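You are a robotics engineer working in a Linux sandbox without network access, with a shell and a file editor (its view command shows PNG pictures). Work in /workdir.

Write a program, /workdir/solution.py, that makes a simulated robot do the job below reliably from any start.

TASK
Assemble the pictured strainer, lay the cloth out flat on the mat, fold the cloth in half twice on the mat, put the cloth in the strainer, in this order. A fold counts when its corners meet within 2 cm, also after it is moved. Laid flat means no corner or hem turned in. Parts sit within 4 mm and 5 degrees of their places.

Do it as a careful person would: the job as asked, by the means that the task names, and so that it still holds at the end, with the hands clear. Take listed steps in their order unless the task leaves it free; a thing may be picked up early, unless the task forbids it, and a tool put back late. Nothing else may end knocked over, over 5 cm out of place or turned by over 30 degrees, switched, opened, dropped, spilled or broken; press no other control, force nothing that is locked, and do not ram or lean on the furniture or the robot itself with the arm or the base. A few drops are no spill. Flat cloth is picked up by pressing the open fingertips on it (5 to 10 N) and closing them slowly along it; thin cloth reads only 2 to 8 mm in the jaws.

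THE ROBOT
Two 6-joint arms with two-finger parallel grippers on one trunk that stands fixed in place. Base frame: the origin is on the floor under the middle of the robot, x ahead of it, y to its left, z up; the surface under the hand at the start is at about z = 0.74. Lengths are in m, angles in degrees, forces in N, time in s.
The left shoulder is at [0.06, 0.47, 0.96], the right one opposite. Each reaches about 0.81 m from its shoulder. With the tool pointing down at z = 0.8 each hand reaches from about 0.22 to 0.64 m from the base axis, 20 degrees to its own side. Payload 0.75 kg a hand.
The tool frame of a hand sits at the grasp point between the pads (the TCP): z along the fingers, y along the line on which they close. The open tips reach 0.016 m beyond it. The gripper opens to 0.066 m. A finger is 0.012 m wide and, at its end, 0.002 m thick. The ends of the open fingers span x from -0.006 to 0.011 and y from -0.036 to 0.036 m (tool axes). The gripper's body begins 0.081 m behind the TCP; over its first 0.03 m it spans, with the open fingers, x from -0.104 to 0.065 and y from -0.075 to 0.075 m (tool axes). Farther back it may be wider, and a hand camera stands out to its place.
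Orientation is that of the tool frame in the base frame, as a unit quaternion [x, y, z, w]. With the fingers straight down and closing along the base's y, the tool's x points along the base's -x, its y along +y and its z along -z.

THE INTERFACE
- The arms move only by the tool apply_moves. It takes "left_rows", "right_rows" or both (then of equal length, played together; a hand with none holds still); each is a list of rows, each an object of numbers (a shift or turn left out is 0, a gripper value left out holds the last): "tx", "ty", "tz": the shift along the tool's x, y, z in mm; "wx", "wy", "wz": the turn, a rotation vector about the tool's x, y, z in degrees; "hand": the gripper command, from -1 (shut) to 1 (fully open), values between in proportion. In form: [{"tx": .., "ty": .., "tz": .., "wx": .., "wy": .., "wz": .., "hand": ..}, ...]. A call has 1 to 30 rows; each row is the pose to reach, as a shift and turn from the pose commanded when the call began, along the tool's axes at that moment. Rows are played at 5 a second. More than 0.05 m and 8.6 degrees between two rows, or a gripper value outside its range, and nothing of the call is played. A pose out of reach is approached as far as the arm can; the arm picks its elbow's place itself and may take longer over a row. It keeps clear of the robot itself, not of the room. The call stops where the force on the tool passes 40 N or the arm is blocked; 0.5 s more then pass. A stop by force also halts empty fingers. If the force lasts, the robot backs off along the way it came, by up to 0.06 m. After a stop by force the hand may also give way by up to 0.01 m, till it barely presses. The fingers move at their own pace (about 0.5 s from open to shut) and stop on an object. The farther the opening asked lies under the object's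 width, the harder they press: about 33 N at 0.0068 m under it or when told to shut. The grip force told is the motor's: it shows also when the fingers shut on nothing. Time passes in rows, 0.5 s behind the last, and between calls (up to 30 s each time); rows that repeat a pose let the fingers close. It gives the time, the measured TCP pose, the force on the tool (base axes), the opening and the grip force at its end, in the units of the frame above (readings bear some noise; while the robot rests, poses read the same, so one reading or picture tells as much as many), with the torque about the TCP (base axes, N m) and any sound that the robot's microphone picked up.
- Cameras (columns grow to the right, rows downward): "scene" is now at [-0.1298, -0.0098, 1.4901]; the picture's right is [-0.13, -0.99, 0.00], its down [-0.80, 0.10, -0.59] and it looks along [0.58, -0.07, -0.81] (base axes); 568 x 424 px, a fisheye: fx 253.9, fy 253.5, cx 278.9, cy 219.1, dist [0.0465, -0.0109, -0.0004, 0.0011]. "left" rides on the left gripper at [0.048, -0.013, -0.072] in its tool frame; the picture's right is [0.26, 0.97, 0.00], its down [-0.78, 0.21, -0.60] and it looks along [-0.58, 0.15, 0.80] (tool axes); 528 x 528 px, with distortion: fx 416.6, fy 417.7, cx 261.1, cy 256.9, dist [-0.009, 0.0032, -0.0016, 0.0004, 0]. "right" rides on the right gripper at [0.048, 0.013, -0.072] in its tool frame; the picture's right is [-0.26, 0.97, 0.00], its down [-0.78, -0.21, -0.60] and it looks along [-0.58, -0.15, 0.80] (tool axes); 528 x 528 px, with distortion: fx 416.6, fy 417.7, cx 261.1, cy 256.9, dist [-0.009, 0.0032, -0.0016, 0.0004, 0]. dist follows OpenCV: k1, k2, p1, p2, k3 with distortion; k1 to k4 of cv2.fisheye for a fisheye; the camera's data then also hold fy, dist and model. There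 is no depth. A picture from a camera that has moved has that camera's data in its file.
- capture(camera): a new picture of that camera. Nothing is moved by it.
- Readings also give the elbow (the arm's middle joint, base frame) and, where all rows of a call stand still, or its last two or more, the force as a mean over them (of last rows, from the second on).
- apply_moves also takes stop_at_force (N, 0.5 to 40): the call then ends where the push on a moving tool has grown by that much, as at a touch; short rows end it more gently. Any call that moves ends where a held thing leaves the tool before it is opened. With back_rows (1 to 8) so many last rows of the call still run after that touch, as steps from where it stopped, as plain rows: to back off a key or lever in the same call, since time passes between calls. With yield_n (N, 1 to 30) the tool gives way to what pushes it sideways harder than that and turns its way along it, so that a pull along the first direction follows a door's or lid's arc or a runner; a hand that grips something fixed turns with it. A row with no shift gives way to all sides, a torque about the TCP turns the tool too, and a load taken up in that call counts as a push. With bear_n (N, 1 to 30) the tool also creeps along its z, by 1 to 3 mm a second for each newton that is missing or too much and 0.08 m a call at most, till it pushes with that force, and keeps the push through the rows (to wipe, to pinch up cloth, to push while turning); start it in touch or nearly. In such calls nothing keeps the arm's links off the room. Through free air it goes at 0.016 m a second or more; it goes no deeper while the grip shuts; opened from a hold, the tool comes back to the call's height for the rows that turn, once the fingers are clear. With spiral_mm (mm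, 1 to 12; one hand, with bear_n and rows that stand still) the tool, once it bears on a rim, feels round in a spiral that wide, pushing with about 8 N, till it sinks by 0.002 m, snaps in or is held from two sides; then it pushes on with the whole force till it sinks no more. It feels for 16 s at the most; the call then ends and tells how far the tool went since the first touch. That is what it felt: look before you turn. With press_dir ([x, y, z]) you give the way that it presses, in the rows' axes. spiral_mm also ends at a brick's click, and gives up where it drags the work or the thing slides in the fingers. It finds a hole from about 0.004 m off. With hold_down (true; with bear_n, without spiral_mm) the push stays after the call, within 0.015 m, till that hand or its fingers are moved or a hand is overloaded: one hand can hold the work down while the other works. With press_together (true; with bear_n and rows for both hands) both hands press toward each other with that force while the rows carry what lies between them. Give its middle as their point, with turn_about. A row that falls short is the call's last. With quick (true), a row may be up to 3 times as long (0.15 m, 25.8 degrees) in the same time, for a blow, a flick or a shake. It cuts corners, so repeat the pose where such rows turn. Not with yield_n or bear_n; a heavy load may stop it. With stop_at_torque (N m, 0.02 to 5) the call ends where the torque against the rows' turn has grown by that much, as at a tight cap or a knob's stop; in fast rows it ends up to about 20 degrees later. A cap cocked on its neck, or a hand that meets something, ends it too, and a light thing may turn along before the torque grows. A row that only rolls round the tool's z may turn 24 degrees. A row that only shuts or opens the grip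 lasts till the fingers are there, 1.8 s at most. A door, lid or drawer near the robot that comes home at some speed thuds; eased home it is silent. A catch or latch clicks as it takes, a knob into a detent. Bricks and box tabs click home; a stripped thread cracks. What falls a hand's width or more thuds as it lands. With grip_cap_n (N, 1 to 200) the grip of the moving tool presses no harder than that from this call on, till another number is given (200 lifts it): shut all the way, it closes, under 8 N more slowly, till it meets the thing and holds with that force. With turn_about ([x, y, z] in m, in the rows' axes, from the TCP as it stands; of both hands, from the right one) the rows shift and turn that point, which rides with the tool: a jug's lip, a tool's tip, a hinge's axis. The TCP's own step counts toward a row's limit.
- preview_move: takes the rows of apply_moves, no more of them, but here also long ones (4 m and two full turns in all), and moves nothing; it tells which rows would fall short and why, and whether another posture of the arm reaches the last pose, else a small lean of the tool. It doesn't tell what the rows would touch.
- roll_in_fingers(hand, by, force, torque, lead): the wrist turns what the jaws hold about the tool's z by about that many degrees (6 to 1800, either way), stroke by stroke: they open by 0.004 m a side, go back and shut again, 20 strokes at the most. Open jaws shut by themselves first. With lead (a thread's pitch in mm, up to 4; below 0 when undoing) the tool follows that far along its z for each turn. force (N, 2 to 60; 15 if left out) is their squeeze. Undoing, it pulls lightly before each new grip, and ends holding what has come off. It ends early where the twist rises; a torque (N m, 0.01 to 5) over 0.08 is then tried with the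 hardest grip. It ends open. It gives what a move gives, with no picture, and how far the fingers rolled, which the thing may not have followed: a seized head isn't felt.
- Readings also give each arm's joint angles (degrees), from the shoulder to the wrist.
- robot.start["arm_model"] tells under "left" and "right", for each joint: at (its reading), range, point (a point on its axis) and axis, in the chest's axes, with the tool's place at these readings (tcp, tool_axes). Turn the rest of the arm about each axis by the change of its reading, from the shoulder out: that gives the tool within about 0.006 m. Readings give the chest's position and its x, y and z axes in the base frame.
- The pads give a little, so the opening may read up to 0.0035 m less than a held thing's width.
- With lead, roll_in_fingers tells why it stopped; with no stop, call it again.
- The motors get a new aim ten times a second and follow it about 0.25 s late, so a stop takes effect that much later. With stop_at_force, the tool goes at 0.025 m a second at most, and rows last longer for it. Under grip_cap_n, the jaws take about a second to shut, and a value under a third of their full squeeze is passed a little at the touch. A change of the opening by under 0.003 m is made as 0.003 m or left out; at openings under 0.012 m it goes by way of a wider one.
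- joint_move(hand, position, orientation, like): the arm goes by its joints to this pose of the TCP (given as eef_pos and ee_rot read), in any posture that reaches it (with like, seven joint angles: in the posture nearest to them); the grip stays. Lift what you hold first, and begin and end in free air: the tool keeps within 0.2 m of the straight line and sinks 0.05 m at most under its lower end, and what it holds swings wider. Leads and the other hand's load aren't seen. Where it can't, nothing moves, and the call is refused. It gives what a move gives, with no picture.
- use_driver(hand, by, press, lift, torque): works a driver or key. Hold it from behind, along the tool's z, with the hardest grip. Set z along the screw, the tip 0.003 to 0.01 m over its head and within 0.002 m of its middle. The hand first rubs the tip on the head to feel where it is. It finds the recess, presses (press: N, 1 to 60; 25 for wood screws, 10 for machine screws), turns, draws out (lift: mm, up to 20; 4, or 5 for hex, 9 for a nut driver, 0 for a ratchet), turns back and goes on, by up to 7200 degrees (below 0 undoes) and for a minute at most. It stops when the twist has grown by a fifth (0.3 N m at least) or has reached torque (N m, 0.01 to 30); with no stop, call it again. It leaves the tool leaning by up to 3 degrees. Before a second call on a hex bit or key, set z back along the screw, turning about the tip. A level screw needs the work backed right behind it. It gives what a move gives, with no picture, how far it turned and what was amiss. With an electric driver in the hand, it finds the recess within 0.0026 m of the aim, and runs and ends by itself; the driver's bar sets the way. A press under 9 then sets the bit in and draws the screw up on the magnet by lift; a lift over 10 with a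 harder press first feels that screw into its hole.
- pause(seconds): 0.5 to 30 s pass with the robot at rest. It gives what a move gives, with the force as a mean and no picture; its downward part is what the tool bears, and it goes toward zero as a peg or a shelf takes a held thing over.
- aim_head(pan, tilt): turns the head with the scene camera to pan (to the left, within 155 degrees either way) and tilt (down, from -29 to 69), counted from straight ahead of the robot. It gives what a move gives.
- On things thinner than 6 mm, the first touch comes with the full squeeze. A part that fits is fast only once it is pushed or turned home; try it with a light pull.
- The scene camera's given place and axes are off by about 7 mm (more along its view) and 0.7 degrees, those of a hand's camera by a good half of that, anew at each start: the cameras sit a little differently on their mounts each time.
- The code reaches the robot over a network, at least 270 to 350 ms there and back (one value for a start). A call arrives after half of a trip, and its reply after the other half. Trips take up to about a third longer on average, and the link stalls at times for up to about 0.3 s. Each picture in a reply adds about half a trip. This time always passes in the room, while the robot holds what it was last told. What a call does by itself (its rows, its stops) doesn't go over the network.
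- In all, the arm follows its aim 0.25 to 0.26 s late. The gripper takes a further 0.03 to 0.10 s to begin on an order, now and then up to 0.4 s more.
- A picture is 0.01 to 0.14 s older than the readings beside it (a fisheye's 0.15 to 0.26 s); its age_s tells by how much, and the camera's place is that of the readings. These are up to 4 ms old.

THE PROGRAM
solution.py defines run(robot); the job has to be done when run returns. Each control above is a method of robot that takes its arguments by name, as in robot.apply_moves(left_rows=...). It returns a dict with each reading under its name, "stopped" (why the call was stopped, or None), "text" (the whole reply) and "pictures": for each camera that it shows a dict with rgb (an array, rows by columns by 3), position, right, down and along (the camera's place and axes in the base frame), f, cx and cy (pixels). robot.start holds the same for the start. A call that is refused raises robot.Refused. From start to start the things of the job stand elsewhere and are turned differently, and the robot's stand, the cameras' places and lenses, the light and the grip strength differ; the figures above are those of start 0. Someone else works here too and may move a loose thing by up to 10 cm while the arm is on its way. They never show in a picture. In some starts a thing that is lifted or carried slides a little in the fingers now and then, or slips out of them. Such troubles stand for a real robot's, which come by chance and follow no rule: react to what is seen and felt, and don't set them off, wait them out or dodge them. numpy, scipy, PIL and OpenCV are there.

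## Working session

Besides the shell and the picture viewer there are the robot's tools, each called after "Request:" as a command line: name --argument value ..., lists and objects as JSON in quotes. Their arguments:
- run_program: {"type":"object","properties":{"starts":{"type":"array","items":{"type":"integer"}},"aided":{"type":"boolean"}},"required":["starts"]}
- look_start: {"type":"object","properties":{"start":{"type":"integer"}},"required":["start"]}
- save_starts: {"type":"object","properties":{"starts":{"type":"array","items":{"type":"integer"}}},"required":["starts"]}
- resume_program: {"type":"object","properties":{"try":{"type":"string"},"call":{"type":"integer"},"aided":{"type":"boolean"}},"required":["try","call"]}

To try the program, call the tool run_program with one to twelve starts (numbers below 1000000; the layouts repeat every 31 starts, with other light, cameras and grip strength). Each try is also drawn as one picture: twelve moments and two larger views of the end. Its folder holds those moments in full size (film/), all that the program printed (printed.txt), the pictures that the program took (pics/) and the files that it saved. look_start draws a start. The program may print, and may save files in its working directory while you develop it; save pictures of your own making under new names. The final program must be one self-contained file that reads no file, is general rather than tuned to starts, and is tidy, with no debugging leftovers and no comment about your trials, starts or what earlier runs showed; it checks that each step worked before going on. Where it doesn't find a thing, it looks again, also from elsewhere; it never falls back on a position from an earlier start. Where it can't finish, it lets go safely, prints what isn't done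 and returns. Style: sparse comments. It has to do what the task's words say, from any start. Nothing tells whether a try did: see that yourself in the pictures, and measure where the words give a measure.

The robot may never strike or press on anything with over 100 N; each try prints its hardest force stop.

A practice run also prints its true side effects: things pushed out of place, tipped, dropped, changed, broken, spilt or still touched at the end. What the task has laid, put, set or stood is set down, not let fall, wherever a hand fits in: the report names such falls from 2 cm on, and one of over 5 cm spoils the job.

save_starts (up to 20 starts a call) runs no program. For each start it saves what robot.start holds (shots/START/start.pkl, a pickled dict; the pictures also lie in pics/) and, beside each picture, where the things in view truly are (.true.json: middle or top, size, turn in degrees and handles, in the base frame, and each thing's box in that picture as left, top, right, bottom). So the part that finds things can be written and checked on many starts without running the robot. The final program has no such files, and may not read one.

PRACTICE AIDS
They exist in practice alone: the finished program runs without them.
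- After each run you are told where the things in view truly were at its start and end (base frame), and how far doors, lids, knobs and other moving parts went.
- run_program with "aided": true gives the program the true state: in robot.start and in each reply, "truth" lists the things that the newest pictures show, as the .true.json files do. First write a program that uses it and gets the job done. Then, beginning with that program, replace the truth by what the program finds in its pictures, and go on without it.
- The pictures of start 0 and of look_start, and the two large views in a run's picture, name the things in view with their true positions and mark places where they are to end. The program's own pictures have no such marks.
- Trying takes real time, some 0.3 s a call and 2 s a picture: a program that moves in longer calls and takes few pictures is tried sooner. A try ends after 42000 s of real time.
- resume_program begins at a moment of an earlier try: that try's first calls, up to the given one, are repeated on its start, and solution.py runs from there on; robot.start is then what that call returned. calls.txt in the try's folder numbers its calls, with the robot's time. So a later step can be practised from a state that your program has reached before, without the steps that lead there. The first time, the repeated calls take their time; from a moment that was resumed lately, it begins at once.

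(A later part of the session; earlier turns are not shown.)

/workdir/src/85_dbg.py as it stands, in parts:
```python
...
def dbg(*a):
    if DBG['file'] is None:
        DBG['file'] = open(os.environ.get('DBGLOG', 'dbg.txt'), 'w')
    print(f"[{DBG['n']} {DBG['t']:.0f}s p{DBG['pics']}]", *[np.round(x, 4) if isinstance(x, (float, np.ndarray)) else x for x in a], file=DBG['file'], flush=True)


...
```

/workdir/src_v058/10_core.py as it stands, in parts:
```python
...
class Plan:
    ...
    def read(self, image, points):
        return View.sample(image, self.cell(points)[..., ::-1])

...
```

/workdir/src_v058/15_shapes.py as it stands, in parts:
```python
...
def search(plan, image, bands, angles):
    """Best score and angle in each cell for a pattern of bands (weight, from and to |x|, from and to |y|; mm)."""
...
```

```bash
cd /workdir; python3 an60.py 059 | sed 's/\.//g' | grep -v opened; grep -h "pulled \[" runs/059_*/dbg.txt | sed 's/.*\]\]//'
```

```text
059_start93 H -12 quad3 [40 30] quad2 [  47 -111]
   both      fb [33 23] ft [35 22] ht [-232   26] hb [-235   20] z [ 2  3 18 17] h-f [-268    0] 270
   over      fb [33 24] ft [35 23] ht [15 15] hb [12 11] z [ 2  2 30 30] h-f [-20 -10] 37
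   laid      fb [37 28] ft [39 27] ht [20 29] hb [18 24] z [ 2  2 30 30] h-f [-19  -1] 34
   released  fb [38 29] ft [40 26] ht [25 36] hb [25 31] z [ 1  1 13 16] h-f [-15   6] 22
   seen      fb [38 29] ft [40 26] ht [25 36] hb [25 31] z [ 1  1 13 16] h-f [-15   6] 22
   seen      fb [39 28] ft [42 26] ht [28 35] hb [23 34] z [ 1  1 11 14] h-f [-15   7] 24
059_start94 H -35 quad3 [24 35] quad2 [  22 -112]
   both      fb [38 14] ft [26 12] ht [-231   -1] hb [-217   16] z [ 1 20 25 20] h-f [-256   -5] 271
   over      fb [32 21] ft [20 18] ht [22 14] hb [ 6 10] z [ 1 18 16 27] h-f [-12  -7] 38
   laid      fb [33 21] ft [21 21] ht [21 16] hb [ 8 11] z [ 1 16 14 27] h-f [-13  -8] 38
   released  fb [33 22] ft [22 21] ht [27 14] hb [11 17] z [ 1 11  4 16] h-f [-8 -6] 26
   seen      fb [33 22] ft [22 21] ht [27 14] hb [11 17] z [ 1 11  4 16] h-f [-8 -6] 26
   seen      fb [31 23] ft [20 24] ht [30 12] hb [15 31] z [1 8 3 7] h-f [-3 -2] 25
059_start95 H -27 quad3 [64 31] quad2 [  -7 -106]
   both      fb [37 20] ft [37 16] ht [-227   23] hb [-234   21] z [ 1 12 28 24] h-f [-268    4] 271
   over      fb [32 24] ft [29 19] ht [10 18] hb [22 10] z [ 1 18 29 35] h-f [-14  -7] 38
   laid      fb [30 26] ft [30 23] ht [11 28] hb [24 22] z [ 1 14 28 33] h-f [-13   0] 32
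   released  fb [30 26] ft [31 24] ht [11 35] hb [27 32] z [ 1  9  6 14] h-f [-12   8] 23
   seen      fb [30 26] ft [31 24] ht [11 35] hb [27 32] z [ 1  9  6 14] h-f [-12   8] 23
   seen      fb [29 27] ft [31 27] ht [15 36] hb [25 34] z [1 8 1 9] h-f [-10   8] 19
059_start99 H -14 quad3 [43 31] quad2 [  43 -109]
   both      fb [33 20] ft [34 18] ht [-231   12] hb [-234   24] z [ 3 14 25 19] h-f [-266   -1] 267
   over      fb [36 22] ft [37 18] ht [14 14] hb [25  8] z [ 2 13 26 33] h-f [-17  -9] 35
   laid      fb [38 27] ft [39 23] ht [17 22] hb [28 23] z [ 3 14 26 26] h-f [-16  -3] 31
   released  fb [38 28] ft [40 27] ht [28 30] hb [33 25] z [3 5 7 8] h-f [-8 -0] 11
   seen      fb [38 28] ft [40 27] ht [28 30] hb [33 25] z [3 5 7 8] h-f [-8 -0] 11
   seen      fb [39 29] ft [41 28] ht [30 32] hb [34 28] z [1 3 5 6] h-f [-8  1] 10
059_start100 H -14 quad3 [44 29] quad2 [  45 -111]
   both      fb [31 14] ft [33  8] ht [-230   21] hb [-235   17] z [11 16 26 19] h-f [-265    8] 268
   over      fb [33 16] ft [34 13] ht [13 15] hb [23  5] z [11 15 27 24] h-f [-15  -5] 25
   laid      fb [33 16] ft [35 14] ht [15 20] hb [26 11] z [11 14 28 24] h-f [-14   1] 25
   released  fb [33 17] ft [34 17] ht [18 25] hb [26 13] z [10 11 12 15] h-f [-12   2] 18
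   seen      fb [33 17] ft [34 17] ht [18 25] hb [26 13] z [10 11 12 15] h-f [-12   2] 18
   seen      fb [34 19] ft [37 18] ht [20 25] hb [27 16] z [ 7  9  9 12] h-f [-12   2] 17
059_start101 H -13 quad3 [42 29] quad2 [  47 -111]
   both      fb [33 24] ft [34 19] ht [-233   20] hb [-236   21] z [ 1 11 26 19] h-f [-268   -1] 269
   over      fb [32 23] ft [33 20] ht [18 14] hb [24  5] z [ 2 11 28 36] h-f [-12 -12] 39
   laid      fb [33 24] ft [33 21] ht [20 19] hb [29 12] z [ 2 10 27 33] h-f [-9 -7] 33
   released  fb [32 24] ft [33 23] ht [28 23] hb [32 22] z [ 1  4  5 10] h-f [-3 -1] 9
   seen      fb [32 24] ft [33 23] ht [28 23] hb [32 22] z [ 1  4  5 10] h-f [-3 -1] 9
   seen      fb [32 26] ft [33 24] ht [28 26] hb [31 23] z [1 3 4 9] h-f [-3 -1] 8
059_start103 H -13 quad3 [44 30] quad2 [  49 -110]
   both      fb [35 17] ft [33 17] ht [-228   20] hb [-231   22] z [ 5  7 25 21] h-f [-263    4] 266
   over      fb [34 22] ft [32 20] ht [ 9 12] hb [16  8] z [ 4  6 26 28] h-f [-20 -11] 34
   laid      fb [38 40] ft [37 39] ht [17 27] hb [24 26] z [ 5  7 27 28] h-f [-17 -13] 33
   released  fb [38 39] ft [38 38] ht [24 35] hb [26 30] z [ 3  4 10 14] h-f [-13  -6] 18
   seen      fb [38 39] ft [38 38] ht [24 35] hb [26 30] z [ 3  4 10 14] h-f [-13  -6] 18
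   seen      fb [40 39] ft [40 37] ht [25 35] hb [27 31] z [ 3  5  8 12] h-f [-14  -5] 18
059_start105 H -30 quad3 [52 27] quad2 [   3 -113]
   both      fb [36 13] ft [38 14] ht [-222   20] hb [-229   17] z [ 8 11 27 22] h-f [-263    5] 267
   over      fb [39 13] ft [40 14] ht [ 8 14] hb [19  9] z [ 8 11 24 25] h-f [-26  -2] 34
   laid      fb [39 13] ft [40 15] ht [ 8 21] hb [20 14] z [ 8 10 25 27] h-f [-25   4] 35
   released  fb [38 14] ft [40 15] ht [16 25] hb [25 17] z [ 6  9  3 15] h-f [-19   6] 27
   seen      fb [38 14] ft [40 15] ht [16 25] hb [25 17] z [ 6  9  3 15] h-f [-19   6] 27
   seen      fb [39 15] ft [41 16] ht [16 25] hb [24 21] z [ 5  7  1 10] h-f [-20   8] 27
059_start107 H -27 quad3 [48 30] quad2 [  -1 -112]
   both      fb [33 19] ft [29 13] ht [-232   20] hb [-234   21] z [ 3 14 29 22] h-f [-264    4] 267
   over      fb [33 21] ft [30 15] ht [20 16] hb [24 10] z [ 3 14 27 31] h-f [-10  -5] 31
   laid      fb [30 38] ft [27 31] ht [19 33] hb [24 33] z [ 3 14 26 25] h-f [-7 -1] 26
   released  fb [30 37] ft [27 31] ht [23 36] hb [28 36] z [ 1 13 12 15] h-f [-3  2] 14
   seen      fb [30 37] ft [27 31] ht [23 36] hb [28 36] z [ 1 13 12 15] h-f [-3  2] 14
   seen      fb [28 41] ft [26 41] ht [22 42] hb [26 41] z [1 7 7 9] h-f [-4  0] 9
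059_start108 H -21 quad3 [40 33] quad2 [  39 -113]
   both      fb [38 22] ft [36 20] ht [-228   27] hb [-225   22] z [ 1 11 32 23] h-f [-263    4] 267
   over      fb [43 21] ft [42 20] ht [11 19] hb [17  7] z [ 1 10 33 31] h-f [-28  -8] 44
   laid      fb [43 23] ft [41 22] ht [13 33] hb [20 21] z [ 1 10 32 30] h-f [-25   4] 44
   released  fb [42 22] ft [41 23] ht [23 39] hb [22 34] z [ 1  5  2 17] h-f [-19  14] 28
   seen      fb [42 22] ft [41 23] ht [23 39] hb [22 34] z [ 1  5  2 17] h-f [-19  14] 28
   seen      fb [41 23] ft [41 23] ht [22 41] hb [18 39] z [ 1  6  3 12] h-f [-21  17] 30
 [0.3 4.2] [ 30.5 116.1] -12.7862 -14.1292
 [4.  2.1] [ 28.2 117.2] -12.4508 -13.0741
 [-0.1  1.3] [ 32.8 114.9] -12.7754 -13.4617
 [ 3.1 -1.7] [ 27.5 118.1] -28.703 -30.0151
 [6.1 2. ] [ 26.  116.6] -24.6548 -26.8603
 [1.2 8.7] [ 32.3 112.1] -19.0755 -20.8282
 [0.8 2.6] [ 29.4 117.4] -11.1064 -12.0252
 [23.3  5.1] [ 7.5 96.2] -32.4519 -35.9755
 [21.3 -6.1] [ 10.5 110.8] -33.3532 -35.0429
 [12.7  0.6] [ 23.2 110.7] -26.3705 -27.2483
 [1.  2.8] [ 30.7 114.1] -12.4885 -14.3911
```

```bash
cd /workdir && cat > an62.py <<'E'
"""layers 1..4 relative to their mean through the stow, in packet axes (along, out), and heights"""
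import sys,re,glob,numpy as np
np.set_printoptions(suppress=True,precision=0,linewidth=200)
num=lambda s:[float(x) for x in re.findall(r'-?\d+\.?\d*',s)]
def layers(l):
    m=re.search(r'Z (\w+) held (.*) free (.*) h-f (.*) h (.*) z (.*) most (\d+) (.*)',l)
    if not m: return None
    hd,fr,hf,h,z=[np.array(num(m[k])) for k in range(2,7)]
    return m[1],np.array([-hf/2-fr/2,-hf/2+fr/2,hf/2+hd/2,hf/2-hd/2]),z,int(m[7]),m[8]
def rot(a): a=np.radians(a); return np.array([[np.cos(a),np.sin(a),0],[-np.sin(a),np.cos(a),0],[0,0,1]])
if __name__=='__main__':
  for d in sorted(glob.glob(f'runs/{sys.argv[1]}_start*'),key=lambda s:int(s.split('start')[1])):
    L=open(d+'/dbg.txt').read().split('\n')
    idx=[i for i,l in enumerate(L) if 'STEP lift_into_sieve' in l]
    if not idx: continue
    print(d[5:]); i=idx[-1]; H=90
    i=max(k for k in range(i) if 'Z seen' in L[k])
    for l in L[i:]:
        r=layers(l)
        if 'folded? 2' in l: print('     ',l.split(']',1)[1])
        if '] bite' in l and H==90: print('     ',l.split(']',1)[1])
        if not r or r[0]=='D': continue
        if r[0]=='offered': H=None
        if r[0]=='hung': H=180; continue
        if H is None or r[0]=='released': continue
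        c=r[1]@rot(H).T
        print('   %-8s'%r[0],'along',c[:,0],'out',c[:,1],'z',r[2],r[3],r[4])
E
python3 an62.py 059 | sed 's/\. / /g; s/\.\]/]/g'
```

```text
059_start93
   seen     along [  6   9  -5 -10] out [-2 -5  4  3] z [ 1  1 11 13] 24 [66.0, 66.0]
       folded? 2 0.2698 [138 141 137 142] 0.0064
   pushed   along [  6  10  -6 -10] out [-2 -5  5  3] z [ 4  6 12 15] 22 [45.0, 66.0]
   clamped  along [ 4  8 -6 -8] out [-2 -5  5  3] z [19 23 22 23] 18 [4.0, 66.0]
       bite left [[26, 4, -22], [36, -4, -10], [34, -6, -9], [29, 4, -17]]
   laid     along [ 0  8 -4 -4] out [ 4  1  0 -5] z [80 91 96 93] 16 [66.0, 4.0]
   opened   along [-4  9 -1 -3] out [ 7  1 -2 -6] z [74 84 94 90] 22 [66.0, 15.8]
   seen     along [-0  9 -3 -6] out [ 0 -0  3 -3] z [62 71 83 81] 21 [66.0, 66.0]
       folded? 2 0.2665 [137 146 142 130] 0.005
059_start94
   seen     along [  8  -2   4 -10] out [ -1   2 -12  12] z [1 9 3 7] 27 [66.1, 65.9]
       folded? 2 0.2712 [142 139 139 140] 0.0073
   pushed   along [ 5 -2  4 -7] out [ -1   2 -12  10] z [-1 12  3 11] 25 [44.8, 65.9]
   clamped  along [ 2 -3  1 -1] out [ -1   4 -14  11] z [16 15 21 17] 25 [4.1, 65.9]
       bite left [[22, 4, -10], [27, 2, -5], [9, 0, -12], [34, 1, -7]]
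   laid     along [-2 -5  6 -0] out [  2   5 -12   5] z [85 88 76 91] 23 [66.1, 4.0]
   opened   along [-4 -4  7  0] out [ 4  1 -8  4] z [86 88 66 90] 27 [66.1, 15.8]
   seen     along [-2 -3  6 -2] out [  8   3 -14   4] z [59 72 59 73] 24 [66.1, 66.1]
       folded? 2 0.2527 [125 137 136 140] 0.0113
059_start99
   seen     along [ 3  5 -5 -3] out [ 0 -1  2 -2] z [1 3 5 7] 10 [65.5, 66.0]
       folded? 2 0.2648 [138 142 134 138] 0.0028
   pushed   along [ 2  4 -4 -2] out [ 0 -1  2 -2] z [6 9 7 9] 9 [44.9, 66.0]
   clamped  along [ 2  4 -4 -2] out [ 0 -2  3 -1] z [21 25 21 24] 9 [4.0, 66.0]
       bite left [[34, 0, -17], [38, 1, -13], [34, 2, -22], [36, 4, -18]]
   laid     along [-1  3 -3  1] out [ 4  3 -2 -5] z [80 89 92 91] 14 [66.0, 3.9]
   opened   along [-8  6  1  2] out [ 7 -0 -2 -5] z [72 81 86 86] 21 [66.0, 16.3]
   seen     along [-6  6 -0  1] out [ 5  0 -1 -4] z [65 76 82 82] 20 [66.0, 66.0]
       folded? 2 0.2741 [131 138 145 144] 0.0136
059_start100
   seen     along [ 5  7 -8 -4] out [-1 -2  6 -3] z [ 8  9 10 13] 17 [65.9, 65.9]
       folded? 2 0.2689 [141 141 136 140] 0.0082
   pushed   along [ 4  8 -8 -4] out [-2 -2  6 -2] z [11 13 12 15] 17 [45.4, 65.9]
   clamped  along [ 4  6 -7 -3] out [-1 -2  6 -2] z [20 24 16 22] 18 [4.0, 65.9]
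       bite left [[28, 1, -22], [29, 2, -17], [28, -3, -12], [36, -1, -6]]
   laid     along [ 3  5 -8  0] out [ 3  2  1 -6] z [85 87 92 87] 13 [65.9, 4.0]
   opened   along [ 2  6 -7 -1] out [ 1  0  2 -3] z [86 88 92 86] 13 [65.9, 15.8]
   seen     along [ 4  6 -6 -4] out [ 0  0  4 -5] z [62 64 66 67] 12 [65.9, 65.5]
       folded? 2 0.2518 [124 148 147 128] 0.0081
059_start101
   seen     along [ 1  1 -2 -0] out [ 1 -0  0 -0] z [ 1  3  5 10] 9 [65.9, 65.9]
       folded? 2 0.2715 [139 142 140 137] 0.0036
   pushed   along [ 0  2 -1 -1] out [ 0  0 -0 -0] z [ 4  6  7 13] 9 [45.0, 65.9]
   clamped  along [ 3  3 -0 -6] out [ 1  1  0 -2] z [14 19 19 30] 18 [4.0, 65.9]
       bite left [[29, -9, -16], [31, 9, -15], [31, 5, -17], [31, 3, -15]]
   laid     along [-1  2 -2  1] out [ 6  4 -3 -6] z [90 93 96 94] 12 [65.9, 4.0]
   opened   along [-0  2 -2  0] out [ 3  1  1 -6] z [85 88 89 91] 10 [65.9, 15.8]
   seen     along [ 1  2 -2 -1] out [ 1  0  1 -2] z [59 61 63 68] 10 [65.9, 65.5]
       folded? 2 0.2403 [126 146 143 128] 0.026
059_start103
   seen     along [ 7  7 -8 -6] out [ 3  1 -0 -4] z [ 3  5  8 12] 18 [66.0, 65.4]
       folded? 2 0.2757 [143 143 139 137] 0.0039
   pushed   along [ 7  7 -8 -6] out [ 3  1  0 -4] z [ 5  7  8 12] 16 [45.3, 65.4]
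   clamped  along [ 6  6 -7 -6] out [ 2  1  0 -4] z [17 19 16 21] 14 [3.6, 65.4]
       bite left [[31, -3, -10], [35, 0, -7], [35, 6, -20], [36, 7, -19]]
   laid     along [ 3  5 -6 -1] out [ 6  4 -1 -8] z [96 95 94 93] 14 [65.7, 3.9]
   opened   along [ 4  6 -6 -4] out [ 5  3 -1 -7] z [96 96 94 94] 13 [65.7, 15.9]
   seen     along [ 4  6 -6 -5] out [ 7  4 -3 -8] z [61 62 65 70] 20 [65.7, 65.7]
       folded? 2 0.2836 [138 143 139 147] 0.0192
059_start105
   seen     along [ 10  10 -14  -6] out [-5 -3  5  3] z [ 5  8  1 11] 26 [66.1, 65.8]
       folded? 2 0.2663 [137 136 136 148] 0.0146
   pushed   along [  8  10 -12  -6] out [-5 -4  6  3] z [10 14  2 11] 27 [44.8, 65.8]
   clamped  along [ 6  8 -9 -5] out [-6 -5  7  4] z [21 25 10 19] 25 [3.5, 65.8]
       bite left [[31, -4, -4], [34, 1, 5], [23, -1, -19], [22, 2, -15]]
   laid     along [ -3  12 -10   1] out [ 6 -2 -1 -2] z [74 86 90 91] 21 [66.1, 3.8]
   opened   along [-5 12 -8  0] out [ 4 -4  3 -3] z [70 78 88 90] 24 [66.1, 16.4]
   seen     along [-4 12 -8 -0] out [ 0 -3  4 -2] z [60 72 76 78] 22 [66.1, 66.1]
       folded? 2 0.2668 [136 147 145 132] 0.0101
059_start107
   seen     along [ 3  1 -2 -2] out [-1 -2  2  1] z [1 8 7 9] 9 [66.0, 66.0]
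       folded? 2 0.2704 [140 143 139 136] 0.0041
   pushed   along [ 2  1 -2 -1] out [-0 -2  1  0] z [ 3 12 11 13] 10 [45.0, 66.0]
   clamped  along [ 2  1 -2 -1] out [-1 -1  1  1] z [19 24 23 26] 7 [3.9, 66.0]
       bite left [[31, 0, -16], [29, 0, -19], [29, 5, -17], [31, -2, -19]]
   laid     along [-1  1 -2  2] out [ 6 -1 -1 -4] z [86 91 93 91] 10 [65.8, 3.9]
   opened   along [-1  1 -2  2] out [ 7 -1 -1 -6] z [83 87 89 87] 13 [65.8, 15.6]
   seen     along [-1  1 -0  1] out [ 6  2 -1 -6] z [61 65 65 67] 12 [65.8, 66.0]
       folded? 2 0.2706 [139 140 138 140] 0.0046
```

```bash
cd /workdir && ls && wc -l src/*.py && cat src/78_fold.py
```

```text
QUEUE
an1.py
an10.py
an11.py
an12.py
an13.py
an14.py
an15.py
an16.py
an17.py
an18.py
an19.py
an2.py
an20.py
an21.py
an22.py
an23.py
an24.py
an25.py
an26.py
an27.py
an28.py
an29.py
an3.py
an30.py
an31.py
an32.py
an4.py
an40.py
an41.py
an42.py
an43.py
an44.py
an45.py
an46.py
an47.py
an48.py
an49.py
an5.py
an50.py
an51.py
an52.py
an53.py
an54.py
an55.py
an56.py
an57.py
an58.py
an59.py
an6.py
an60.py
an61.py
an62.py
an7.py
an8.py
an9.py
ba.py
bb.sh
build.py
calls.py
cv1.py
dd.sh
draw
dry.py
dry10.py
dry11.py
dry12.py
dry2.py
dry3.py
dry4.py
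dry5.py
dry6.py
dry7.py
dry8.py
dry9.py
ds.py
ds2.py
ed.py
exp
fit1.py
fit2.py
fl.sh
geo.py
held
kin.py
lg.sh
lint.py
mkset.py
mont.py
pics
pl.py
pp.py
pq.py
pv.py
replay.py
rr.sh
runs
set
shots
show_truth.py
snap.py
solution.py
sp.py
src
src_v008
src_v009
src_v018
src_v019
src_v020
src_v022
src_v023
src_v024
src_v025
src_v026
src_v033
src_v034
src_v036
src_v037
src_v039
src_v041
src_v043
src_v053
src_v055
src_v056
src_v058
start0
state
sumr.py
sv.py
t1.py
t10.py
t11.py
t12.py
t2.py
t3.py
t4.py
t5.py
t6.py
t7.py
t8.py
t9.py
t_rails.py
v
x_base.py
zc.py
   212 src/10_core.py
   143 src/15_shapes.py
   378 src/20_arm.py
   138 src/30_calibration.py
   161 src/40_parts.py
   452 src/50_assembly.py
   188 src/60_cloth_vision.py
   355 src/70_cloth.py
   285 src/75_spread.py
   390 src/78_fold.py
   264 src/85_dbg.py
    40 src/90_main.py
  3006 total


# ---------------------------------------------------------------- folding and stowing the cloth

HALF_SIDE, PLEAT = 0.138, 0.015
# A pinch takes only the top layer, so layers are clamped from the side: how far along and in from their corner, and what the jaws then read.
INSET, BITE = 0.03, 0.018
TWO_LAYERS, FOUR_LAYERS = 0.002, 0.003
# The lower fingertip's way at the mat's edge: how far inward, how high above the table, and the opening.
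SETTING = [(-0.03, 0.15, 0.046), (-0.003, 0.012, 0.046), (0, 0, 0.046)]
SHUTTING = [(0.004 * s, 0.006 + 0.009 * s, 0.046 * (1 - s)) for s in (0, 0.3, 0.6, 0.8, 1)]
# Where the other hand may bear on the cloth to push it there: how far along and in from the clamp.
PUSHES = np.array([(0.026, 0.08), (0.024, 0.092), (0.022, 0.105), (0.022, 0.115), (0.01, 0.115)])
Push = collections.namedtuple('Push', 'origin shift swing offsets')
OPEN_FINGERS = Shape([[(-12, -48, -30), (12, 48, 16)]], None, spacing=15)
# Lean, pitch and skew of a hand that reaches in from its side.
ATTITUDES = np.array(list(itertools.product(range(10, 61, 5), range(-20, 41, 5), range(-45, 46, 5))), float)
ARC = np.array([0.08, 0.18, 0.3, 0.42, 0.54, 0.66, 0.78, 0.9, 1])


def landing(end, way, length, drag):
    """A way for the fingertips that lays hanging cloth down so that it trails behind them."""
    s = np.linspace(0, 1, 8)[:, None]
    path = end - way * (length + drag) * (1 - s) + UP * (length - 0.004) * (1 - 0.25 * s - 0.75 * s ** 2.5)
    return [path[0] + UP * 0.03, *path]


def arc(first, last):
    return first + (last - first) * ARC[:, None] + np.sin(np.pi * ARC)[:, None] * UP * 0.09


def sideways(arm, point, roll, lean, pitch, skew):
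    """The pose of a hand that reaches in from its side, with the fingers above each other, rolled over away from the robot."""
    R = spin(-arm.side * skew) @ tool_down(0, lean, -90 * arm.side) @ turn(-UP * arm.side * np.radians(roll)) @ turn([0, np.radians(pitch), 0])
    return pose(point - R[:, 2] * TIP, R)


def finger_at(arm, tip, width, lean, skew):
    """The sideways pose in which the lower fingertip is at tip."""
    T = sideways(arm, tip, 0, lean, 0, skew)
    return shifted(T, T[:3, 1] * np.sign(T[2, 1]) * (width / 2 + 0.002))


def open_hand_gap(T, other):
    ends = apply(other.tool(), [[0, y * (other.width / 2 + 0.003), TIP] for y in (1, -1)])
    return min(hand_gap(T, other.tool()), OPEN_FINGERS.distance(T, ends))


def is_folded(sight, times, ease):
    """Whether the footprint is that of the cloth folded once or twice with its edges together, give or take ease."""
    if not sight.found:
        return False
    _, sides, stray = sight.rectangle(0.5)
    dbg('folded?', times, sight.area, np.round(sides * 1000), stray)  # DBG
    short, long = np.sort(sides).reshape(2, 2)
    if times == 1:
        return np.abs(short - 0.1375).max() < 0.0095 + ease and np.abs(long - 0.277).max() < 0.016 + ease and stray < 0.0155 + ease
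    return np.abs(sides - 0.1405).max() < 0.0125 + ease and stray < 0.0135 + ease


class Laundry(Spreading):
    def __init__(self, rig, mat, sieve):
        super().__init__(rig, mat, sieve)
        # The strip's open near corner lies by the mat's left edge, and its far end in both arms' reach.
        self.strip_heading = -9 - 140 * self.middle[1]
        self.strip_place = self.middle + [-0.008, MAT_HALF - 0.012 - (spin(self.strip_heading) @ [INSET - HALF_SIDE, HALF_SIDE / 2, 0])[1], 0]
        self.packet_place = self.middle + [-0.085, MAT_HALF - 0.085, 0]
        # Where the free corners of the folded cloth were left.
        self.loose = None
        self.last_seen = None

    def see(self, place, radius):
        self.last_seen = self.find(place, radius)
        dbg_layers('seen', self)  # DBG
        return self.last_seen

    def find_strainer(self):
        rig, known = self.rig, self.sieve
        for lean in (-18, 0):
            views = rig.look_at(rig.right, known[:3, 3] + UP * 0.036, 0, lean, 0.38, -0.2)
            seen = find_sieve(views, known[:3, 3], known[2, 3]) if views else None
            if seen is not None:
                dbg('strainer', mm(difference(seen, known)))  # DBG
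                self.note_strainer(pose(seen[:3, 3], spin(wrap(heading(seen[:, 0]) - heading(known[:, 0]), 90)) @ known[:3, :3]))
                return True
        return False

    # ------------------------------------------------------------ sliding and clamping

    def sliding_route(self, arm, spot, place, swing, yaw):
        """Cost and poses that draw the open fingertips from the spot to the place, turning them by swing."""
        poses, cost, lean, joints = [], 0, 0, None
        for share in np.linspace(0, 1, 3 + int(abs(swing) / 25)):
            for lean in sorted(range(-48, 49, 4), key=lambda a: abs(a) + 0.5 * abs(a - lean)):
                T = standing(at(spot + (place - spot) * share ** (1 + abs(swing) / 90), MAT_TOP + 0.004), tool_down(yaw + swing * share, lean), 0)
                q = arm.reach(T, margin=3)
                if (q is not None and (joints is None or np.abs(q - joints).max() < 1) and self.crowding(T) < 0.5
                        and all(open_hand_gap(T, other) > 0.008 for other in self.rig.holding)):
                    break
            else:
                return np.inf, arm, None
            poses, cost, joints = poses + [T], cost + abs(lean), q
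        return cost, arm, poses

    def slide(self, origin, shift, swing, offsets=np.zeros((1, 3))):
        """Shift the folded cloth and turn it about the origin, with a free hand at the first of the offsets that it reaches."""
        for offset in offsets:
            options = (self.sliding_route(arm, origin + offset, origin + shift + spin(swing) @ offset, swing, yaw)
                       for arm in self.rig.arms if arm not in self.rig.holding for yaw in range(0, 360, 20))
            for cost, arm, poses in sorted(options, key=lambda option: option[0]):
                if poses and self.way_up({arm: poses[0]}) and self.way_up({arm: poses[-1]}):
                    dbg('slide', arm.name, cost, offset, shift, swing, np.round(poses[-1][:3, 0], 1))  # DBG
                    return self.drag({arm: poses}, FULL_OPEN)
        return False

    def scoop_route(self, quad, inset, radius=np.inf):
        """Poses that set the left hand's lower finger on the table beside the mat, inset from the cloth's near left corner, and shut the hand.

        Also returns the hand's skew, and the slide that takes the cloth onto the finger on a curve of that radius.
        """
        arm, out, along = self.rig.left, self.mat[:3, 1], unit(quad[3] - quad[0])
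        rim, inward, wanted = quad[0] + along * inset, spin(-90) @ along, np.degrees(0.028 / radius) - heading(along)
        for lean, skew in sorted(itertools.product((55, 50, 45), range(0, 36, 5)), key=lambda a: abs(a[1] - wanted) - 3 * a[0]):
            gap = (MAT_HALF + 0.003 + 0.007 * np.sin(np.radians(skew)) - (rim - self.middle) @ out) / (-inward @ out)
            poses = [finger_at(arm, at(rim + inward * (depth - gap), TABLE + z), width, lean, skew) for depth, z, width in SETTING + SHUTTING]
            if all(arm.reach(T, margin=2) is not None and self.crowding(T) < 0.9 for T in poses):
                dbg('scoop', lean, skew, wanted, gap, tips(poses[-1]), np.degrees(arm.reach(poses[-1], margin=2)).round())  # DBG
                length = gap + P.get('push', 0.013)
                return poses, skew, Push(rim, -inward * length, -np.degrees(length / radius), PUSHES @ [along, inward])
        raise Failed('the hand does not reach the mat\'s edge')

    def squeeze(self, route, marks):
        arm = self.rig.left
        path = self.rig.lines({arm: route}, 0.05)[arm]
        return self.rig.play({arm: path}, {arm: np.interp(np.linspace(0, len(marks) - 1, len(path)), range(len(marks)), [mark[2] for mark in marks])})

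    def back_out(self, route):
        rig = self.rig
        rig.holding = [arm for arm in rig.holding if arm is rig.right]
        self.squeeze(route[-2:len(SETTING) - 1:-1], SHUTTING[-2::-1])
        rig.move(rig.left, shifted(route[len(SETTING)], [0, 0.045, 0.004]), step=0.012)

    def scoop(self, route, push, least):
        """The right hand slides the cloth off the mat's edge onto the left one's lower finger. That hand shuts, and keeps what reads as all layers."""
        rig, left = self.rig, self.rig.left
        rig.go({left: route[0]}, SETTING[0][2])
        rig.move(left, route[1], step=0.02)
        rig.settle([left], 0.001, 0.7, 3)
        rig.holding = [left]
        done = rig.move(left, route[2], step=0.004) and rig.move(left, route[2], force=-3 * UP)
        dbg('set', mm(difference(left.tool(), route[2])), dbg_lower_tip(left))  # DBG
        done = done and self.slide(*push)
        dbg_layers('pushed', self); DBG['pics_on'] and rig.look(left)  # DBG
        done = done and self.squeeze(route[len(SETTING):], SHUTTING) and left.width > least
        dbg_layers('clamped', self); dbg_bite(self, left); DBG['pics_on'] and rig.look(left)  # DBG
        if not done:
            self.back_out(route)
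        return done

    def rolling_route(self, arm, start, points, rolls, leans, skews):
        """Sideways poses through the points, as near to the wanted attitudes as the arm and the strainer allow, or None."""
        poses, attitude, joints = [], np.array([leans[0], 0, skews[0]]), arm.reach(start, margin=-3)
        for point, roll, lean, skew in zip(points, rolls, leans, skews):
            costs = np.abs(ATTITUDES - [lean, 0, skew]).sum(1) + ((ATTITUDES - attitude) ** 2).sum(1) / 25
            for attitude in ATTITUDES[np.argsort(costs)[:700]]:
                T = sideways(arm, point, roll, *attitude)
                q = arm.reach(T, margin=2) if self.crowding(T) < 0.7 else None
                if q is not None and q[4] > 0.3 and (joints is None or np.abs(q - joints).max() < 1.3):
                    break
            else:
                dbg('no side pose', arm.name, point, roll)  # DBG
                return None
            dbg('side', arm.name, point, int(roll), attitude, np.degrees(q).round()) if os.environ.get('LEGS') else None  # DBG
            poses, joints = poses + [T], q
        return poses

    def unclamp(self, arm, route):
        """Open a little on the way to the first pose, draw the fingers out to the second, and rise through the rest."""
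        rig = self.rig
        dbg_layers('laid', self); DBG['pics_on'] and rig.look(arm)  # DBG
        rig.holding = []
        path = rig.lines({arm: route[:1]}, 0.003)[arm]
        rig.play({arm: path}, {arm: np.linspace(0, 0.016, len(path) + 1)[1:]})
        dbg_layers('opened', self)  # DBG
        rig.move(arm, route[1], step=0.008)
        rig.move(arm, *route[2:], step=0.018)
        dbg_layers('released', self)  # DBG

    # ------------------------------------------------------------ first fold

    def fold_once(self, sight, strip):
        """Lift the cloth by a pleat in each hand, so that both halves hang, and lay it down with the fold toward the robot."""
        rig, quad = self.rig, sight.rectangle()[0]
        ends = [near + unit(far - near) * min(norm(far - near) / 2, HALF_SIDE) for near, far in (quad[[0, 3]], quad[[1, 2]])]
        along, middle = unit(ends[0] - ends[1]), np.mean(ends, 0)
        pinches = {arm: Pinch(end - along * arm.side * 0.025, heading(along) + 90, 0.04) for arm, end in zip(rig.arms, ends)}
        path = landing(strip - AWAY * (SIDE / 4 - PLEAT) + UP * 0.009, -AWAY, HALF_SIDE - PLEAT, 0.025)
        path = [middle + UP * 0.04, *np.linspace(at(middle, path[0][2]), path[0], 4), *path[1:]]
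        swings = np.clip((np.arange(len(path)) - 1) / 3, 0, 1) * wrap(90 - heading(along))
        routes = {arm: [p + spin(s) @ (pinch.spot - middle) for p, s in zip(path, swings)] for arm, pinch in pinches.items()}
        turns = dict.fromkeys(pinches, swings)
        poses = self.choose(pinches, routes, turns)[1]
        if not poses:
            raise Failed('the hands do not reach across the cloth')
        dbg_mark(self, quad)  # DBG
        if not (self.pinch(pinches, poses) and self.carry(part(routes, 0, 2), step=0.018) and self.carry(part(routes, 2, 5), part(turns, 2, 5), 0.018)):
            return False
        rig.rest(0.8)
        dbg_layers('lifted', self)  # DBG
        return self.lay(part(routes, 5), -AWAY, SWEEP)

    # ------------------------------------------------------------ second fold

    def strip_errors(self, quad):
        """How far the strip must be shifted and turned to lie in its place, with the fold to the right."""
        lengthwise = max(quad[0] + quad[3] - quad[1] - quad[2], quad[2] + quad[3] - quad[0] - quad[1], key=norm)
        return at(self.strip_place - quad.mean(0), 0), (self.strip_heading - heading(lengthwise) + 45) % 180 - 45

    def turn_strip(self, sight):
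        quad = sight.quad()
        middle, (shift, swing) = quad.mean(0), self.strip_errors(quad)
        shares = np.linspace(0, 1, int(abs(swing) / 15) + 3)
        dbg('turn strip', mm(shift), swing)  # DBG
        for length in np.copysign(0.075, swing - 25) * np.array([1, -1]):
            offset = spin(self.strip_heading - swing) @ [length, -0.025, 0]
            with contextlib.suppress(Failed):
                return self.draw({self.rig.left: middle - offset, self.rig.right: middle + offset}, middle + np.outer(shares, shift), swing * shares)
        return self.slide(middle, shift, swing)

    def turnover(self, start, skew, end, along):
        """Poses that roll the corner in the left hand over along the strip and lay it down at the end, and then take the hand away."""
        last, s = at(end, MAT_TOP + 0.016), ARC
        away = [last + spin(90) @ along * out + UP * z for out, z in ((-0.003, 0.005), (0.026, 0.006), (0.032, 0.03), (0.032, 0.07), (0.032, 0.11))]
        leans, skews = [60] * 7 + [55, 50, 50, 50, 45, 40, 35], skew - 2 * (skew + heading(along)) * np.r_[s, [1] * 5]
        for roll in (180, 165, 150):
            rolls = roll * np.r_[s + 0.08 * np.sin(2 * np.pi * s), 1, 1, 0.9, 0.8, 0.7]
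            route = self.rolling_route(self.rig.left, start, [*arc(tips(start), last), *away], rolls, leans, skews)
            if route:
                dbg('turnover', roll, int(skews[-1]), -90 - int(heading(route[-6][:3, 2])), int(norm(upright(route[-6])[0])), last)  # DBG
                return route
        raise Failed('the hands do not reach across the cloth')

    def pinch_fold(self, expected, skew):
        """While the left hand holds its corner, the right one pinches the hem by the fold. Returns the routes that turn both over."""
        (left, right), sight = self.rig.arms, self.look(expected.mean(0), 0.17)
        if not sight.found:
            return None
        quad, held = sight.fitted(expected), left.tool(left.goal)
        along = unit(quad[2] + quad[3] - quad[0] - quad[1])
        out, travel = spin(90) @ along, along * P.get('travel', 0.21)
        dbg('pulled', mm(quad - [0, self.middle[1], 0])[:, :2].tolist(), mm(quad[1] - expected[1])[:2], mm([along, out] @ (tips(held) - quad[1])), heading(expected[3] - expected[0]), heading(along)); dbg_cloth('pulled', self)  # DBG
        if norm(quad[1] - expected[1]) > 0.025:
            return None
        route = self.turnover(held, skew, tips(held) + travel - out * 0.005, along)
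        pinches = {right: Pinch(quad[1] + along * 0.027 + out * 0.016, heading(along), 0.034, 0.014, slack=15, creep=0.005)}
        points = {right: arc(pinches[right].spot + UP * 0.012, at(pinches[right].spot + travel - out * 0.002, MAT_TOP + 0.014))}
        poses = self.choose(pinches, points)[1]
        planned = poses and self.pinch(pinches, poses) and self.plan({right: right.tool(right.goal)}, points)[1]
        dbg_layers('both', self)  # DBG
        return planned and {left: route} | planned

    def fold_again(self, sight, least):
        """Clamp the strip's open near corner, pinch the other near corner, and lay both on the far ones."""
        rig, quad, routes = self.rig, sight.quad(), None
        clamp, skew, push = self.scoop_route(quad, INSET, 0.2)
        if not self.scoop(clamp, push, least):
            return False
        with contextlib.suppress(Failed):
            routes = self.pinch_fold(push.origin + push.shift + (quad - push.origin) @ spin(push.swing).T, skew)
        if not routes:
            self.back_out(clamp)
        if not (routes and rig.follow(part(routes, 0, len(ARC)), 0.014)):
            return False
        rig.settle(rig.arms, 0.002, 1, 2)
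        dbg_layers('over', self); DBG['pics_on'] and rig.look(rig.right)  # DBG
        self.release(keep=[rig.left])
        self.unclamp(rig.left, routes[rig.left][len(ARC):])
        return True

    def pat(self, sight):
        """Press the stack of free corners down."""
        quad = sight.quad()
        outward = unit(quad[3] - quad.mean(0))
        return self.smooth({self.rig.left: Pinch(quad[3] - outward * 0.02, heading(outward), 0, slack=90, press=5)}, 0.013)

    def fold_twice(self, sight, ease):
        """Returns the sight of the folded cloth, or None if it has to be laid flat again."""
        strip = self.place - AWAY * 0.03
        done = self.attempt(self.fold_once, sight, strip)
        sight = self.see(strip, 0.17 if done else 0.19)
        self.loose, tolerance = sight.quad()[3] if done else None, 0.8
        for rounds in range(7):
            if not is_folded(sight, 1, max(ease, 0.003) if rounds else ease):
                break
            shift, swing = self.strip_errors(sight.quad())
            dbg('strip errors', mm(shift), swing)  # DBG
            if max(abs(shift[0]) / 0.015, abs(shift[1] - 0.002 * swing) / 0.009, abs(swing) / 5) < tolerance:
                done, tolerance = self.attempt(self.fold_again, sight, TWO_LAYERS - ease / 20), 0.6
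                sight = self.see(sight.middle + toward(self.strip_heading) * 0.068 + [0, 0.02, 0], 0.12) if done else self.see(sight.middle, 0.17)
            else:
                self.attempt(self.turn_strip, sight)
                sight, tolerance = self.see(self.strip_place, 0.17), tolerance + 0.2
            self.loose = sight.quad()[3]
        if sight.area > 0.36:
            return None
        self.attempt(self.pat, sight)
        return self.see(sight.middle, 0.12)

    # ------------------------------------------------------------ stowing

    def ways_into_sieve(self, start, skew, inset):
        """The left hand's route that hangs the cloth up with its free corners to the right, and the right hand's that takes it there into the sieve."""
        (left, right), first, aloft = self.rig.arms, tips(start), np.array([0.43, 0.04, 1.0])
        s = np.linspace(0, 1, 7)[1:]
        up = self.rolling_route(left, start, first + (aloft - first) * np.c_[s ** 2, s ** 2, s], 90 * s ** 2, 55 - 35 * s, skew * (1 - s))
        if not up:
            raise Failed('the hand does not get the cloth up')
        taken = sideways(right, apply(up[-1], [inset - BITE, 0, TIP + 0.015]), 90, 55, 0, 0)
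        held = spin(wrap(heading(self.sieve[:, 0]), 90)) @ [INSET - SIDE / 4, BITE - SIDE / 4, 0]
        path = landing(self.sieve[:3, 3] + held + UP * (MESH_HEIGHT + 0.018), unit(held), 0.157, 0.015)
        points = [*np.linspace(tips(taken), path[0] + UP * 0.02, 5)[1:], *path[1:]]
        points += [path[-1] + (0, y, z) for y, z in ((0.002, 0.004), (-0.022, 0.016), (-0.028, 0.04), (-0.028, 0.11))]
        s = np.clip(np.arange(1, len(points) + 1) / 4, 0, 1)
        down = self.rolling_route(right, taken, points, 90 - 90 * s, 55 - 15 * s, -15 * s)
        if not down:
            raise Failed('the hand does not reach into the strainer')
        dbg('leans', [int(norm(upright(T)[0])) for T in up + down], int(heading(down[-5][:3, 2])), hand_gap(up[-1], taken))  # DBG
        return up, [taken, *down]

    def hand_over(self, taken, least):
        rig, (left, right) = self.rig, self.rig.arms
        rig.go({right: backed(taken, 0.06)})
        rig.settle(rig.arms, 0.002, 1, 2)
        dbg_layers('offered', self); dbg_bite(self, left); DBG['pics_on'] and rig.look(right)  # DBG
        for deeper in (0, 0.005):
            if rig.move(right, backed(taken, -deeper), step=0.012) and rig.grip([right], 0) and right.width > least:
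                break
            dbg_layers('missed', self)  # DBG
            rig.grip([right], FULL_OPEN)
        else:
            rig.move(right, backed(taken, 0.06))
            rig.park(right)
            return False
        dbg_layers('clamped', self); dbg_bite(self, right)  # DBG
        rig.holding = [right]
        rig.grip([left], 0.03)
        rig.move(left, shifted(left.tool(left.goal), [0, 0.04, 0.04]), step=0.015)
        rig.park(left)
        return True

    def lift_into_sieve(self, sight, least):
        """Clamp the cloth by its stack of free corners, pass it to the right hand, and lay it into the sieve."""
        rig, inset = self.rig, 0.04
        clamp, skew, push = self.scoop_route(sight.quad(), inset)
        up, down = self.ways_into_sieve(clamp[-1], skew, inset)
        if not self.scoop(clamp, push, least):
            return False
        rig.park(rig.right)
        if not (rig.move(rig.left, *up, step=0.018) and self.hand_over(down[0], least) and rig.move(rig.right, *down[1:5], step=0.018)):
            return False
        rig.rest(0.8)
        dbg_layers('hung', self); DBG['pics_on'] and rig.look()  # DBG
        if not (self.has_cloth() and rig.move(rig.right, *down[5:-4], step=0.016) and self.has_cloth()):
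            return False
        self.unclamp(rig.right, down[-4:])
        return True

    def stow(self, sight, ease):
        """Bring the folded cloth to the mat's left edge, free corners first, and lift it into the sieve. True if it was let go there."""
        tolerance = 0.8
        for rounds in range(8):
            quad = sight.quad()
            middle, self.loose = quad.mean(0), min(quad, key=lambda p: norm(p - self.loose))
            if not is_folded(sight, 2, max(ease, 0.003) if rounds else ease):
                return False
            shift, swing = at(self.packet_place - middle, 0), wrap(135 - heading(self.loose - middle))
            dbg('packet errors', mm(shift), swing)  # DBG
            if max(norm(shift) / 0.013, abs(swing) / 7) < tolerance:
                if self.attempt(self.lift_into_sieve, sight, FOUR_LAYERS - ease / 20):
                    return True
                tolerance = 0.6
            elif self.attempt(self.slide, middle, shift, swing):
                self.loose, middle, tolerance = self.packet_place + spin(swing) @ (self.loose - middle), self.packet_place, tolerance + 0.2
            sight = self.see(middle, 0.12)
        return False

    def lies_in_sieve(self):
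        sight = self.see(self.sieve[:3, 3], 0.12)
        dbg('in sieve', square_distance(self.sieve, sight.outline).max(), sight.area, is_folded(sight, 2, 0))  # DBG
        return square_distance(self.sieve, sight.outline).max() < 0.108 and 0.19 < sight.area < 0.34
```

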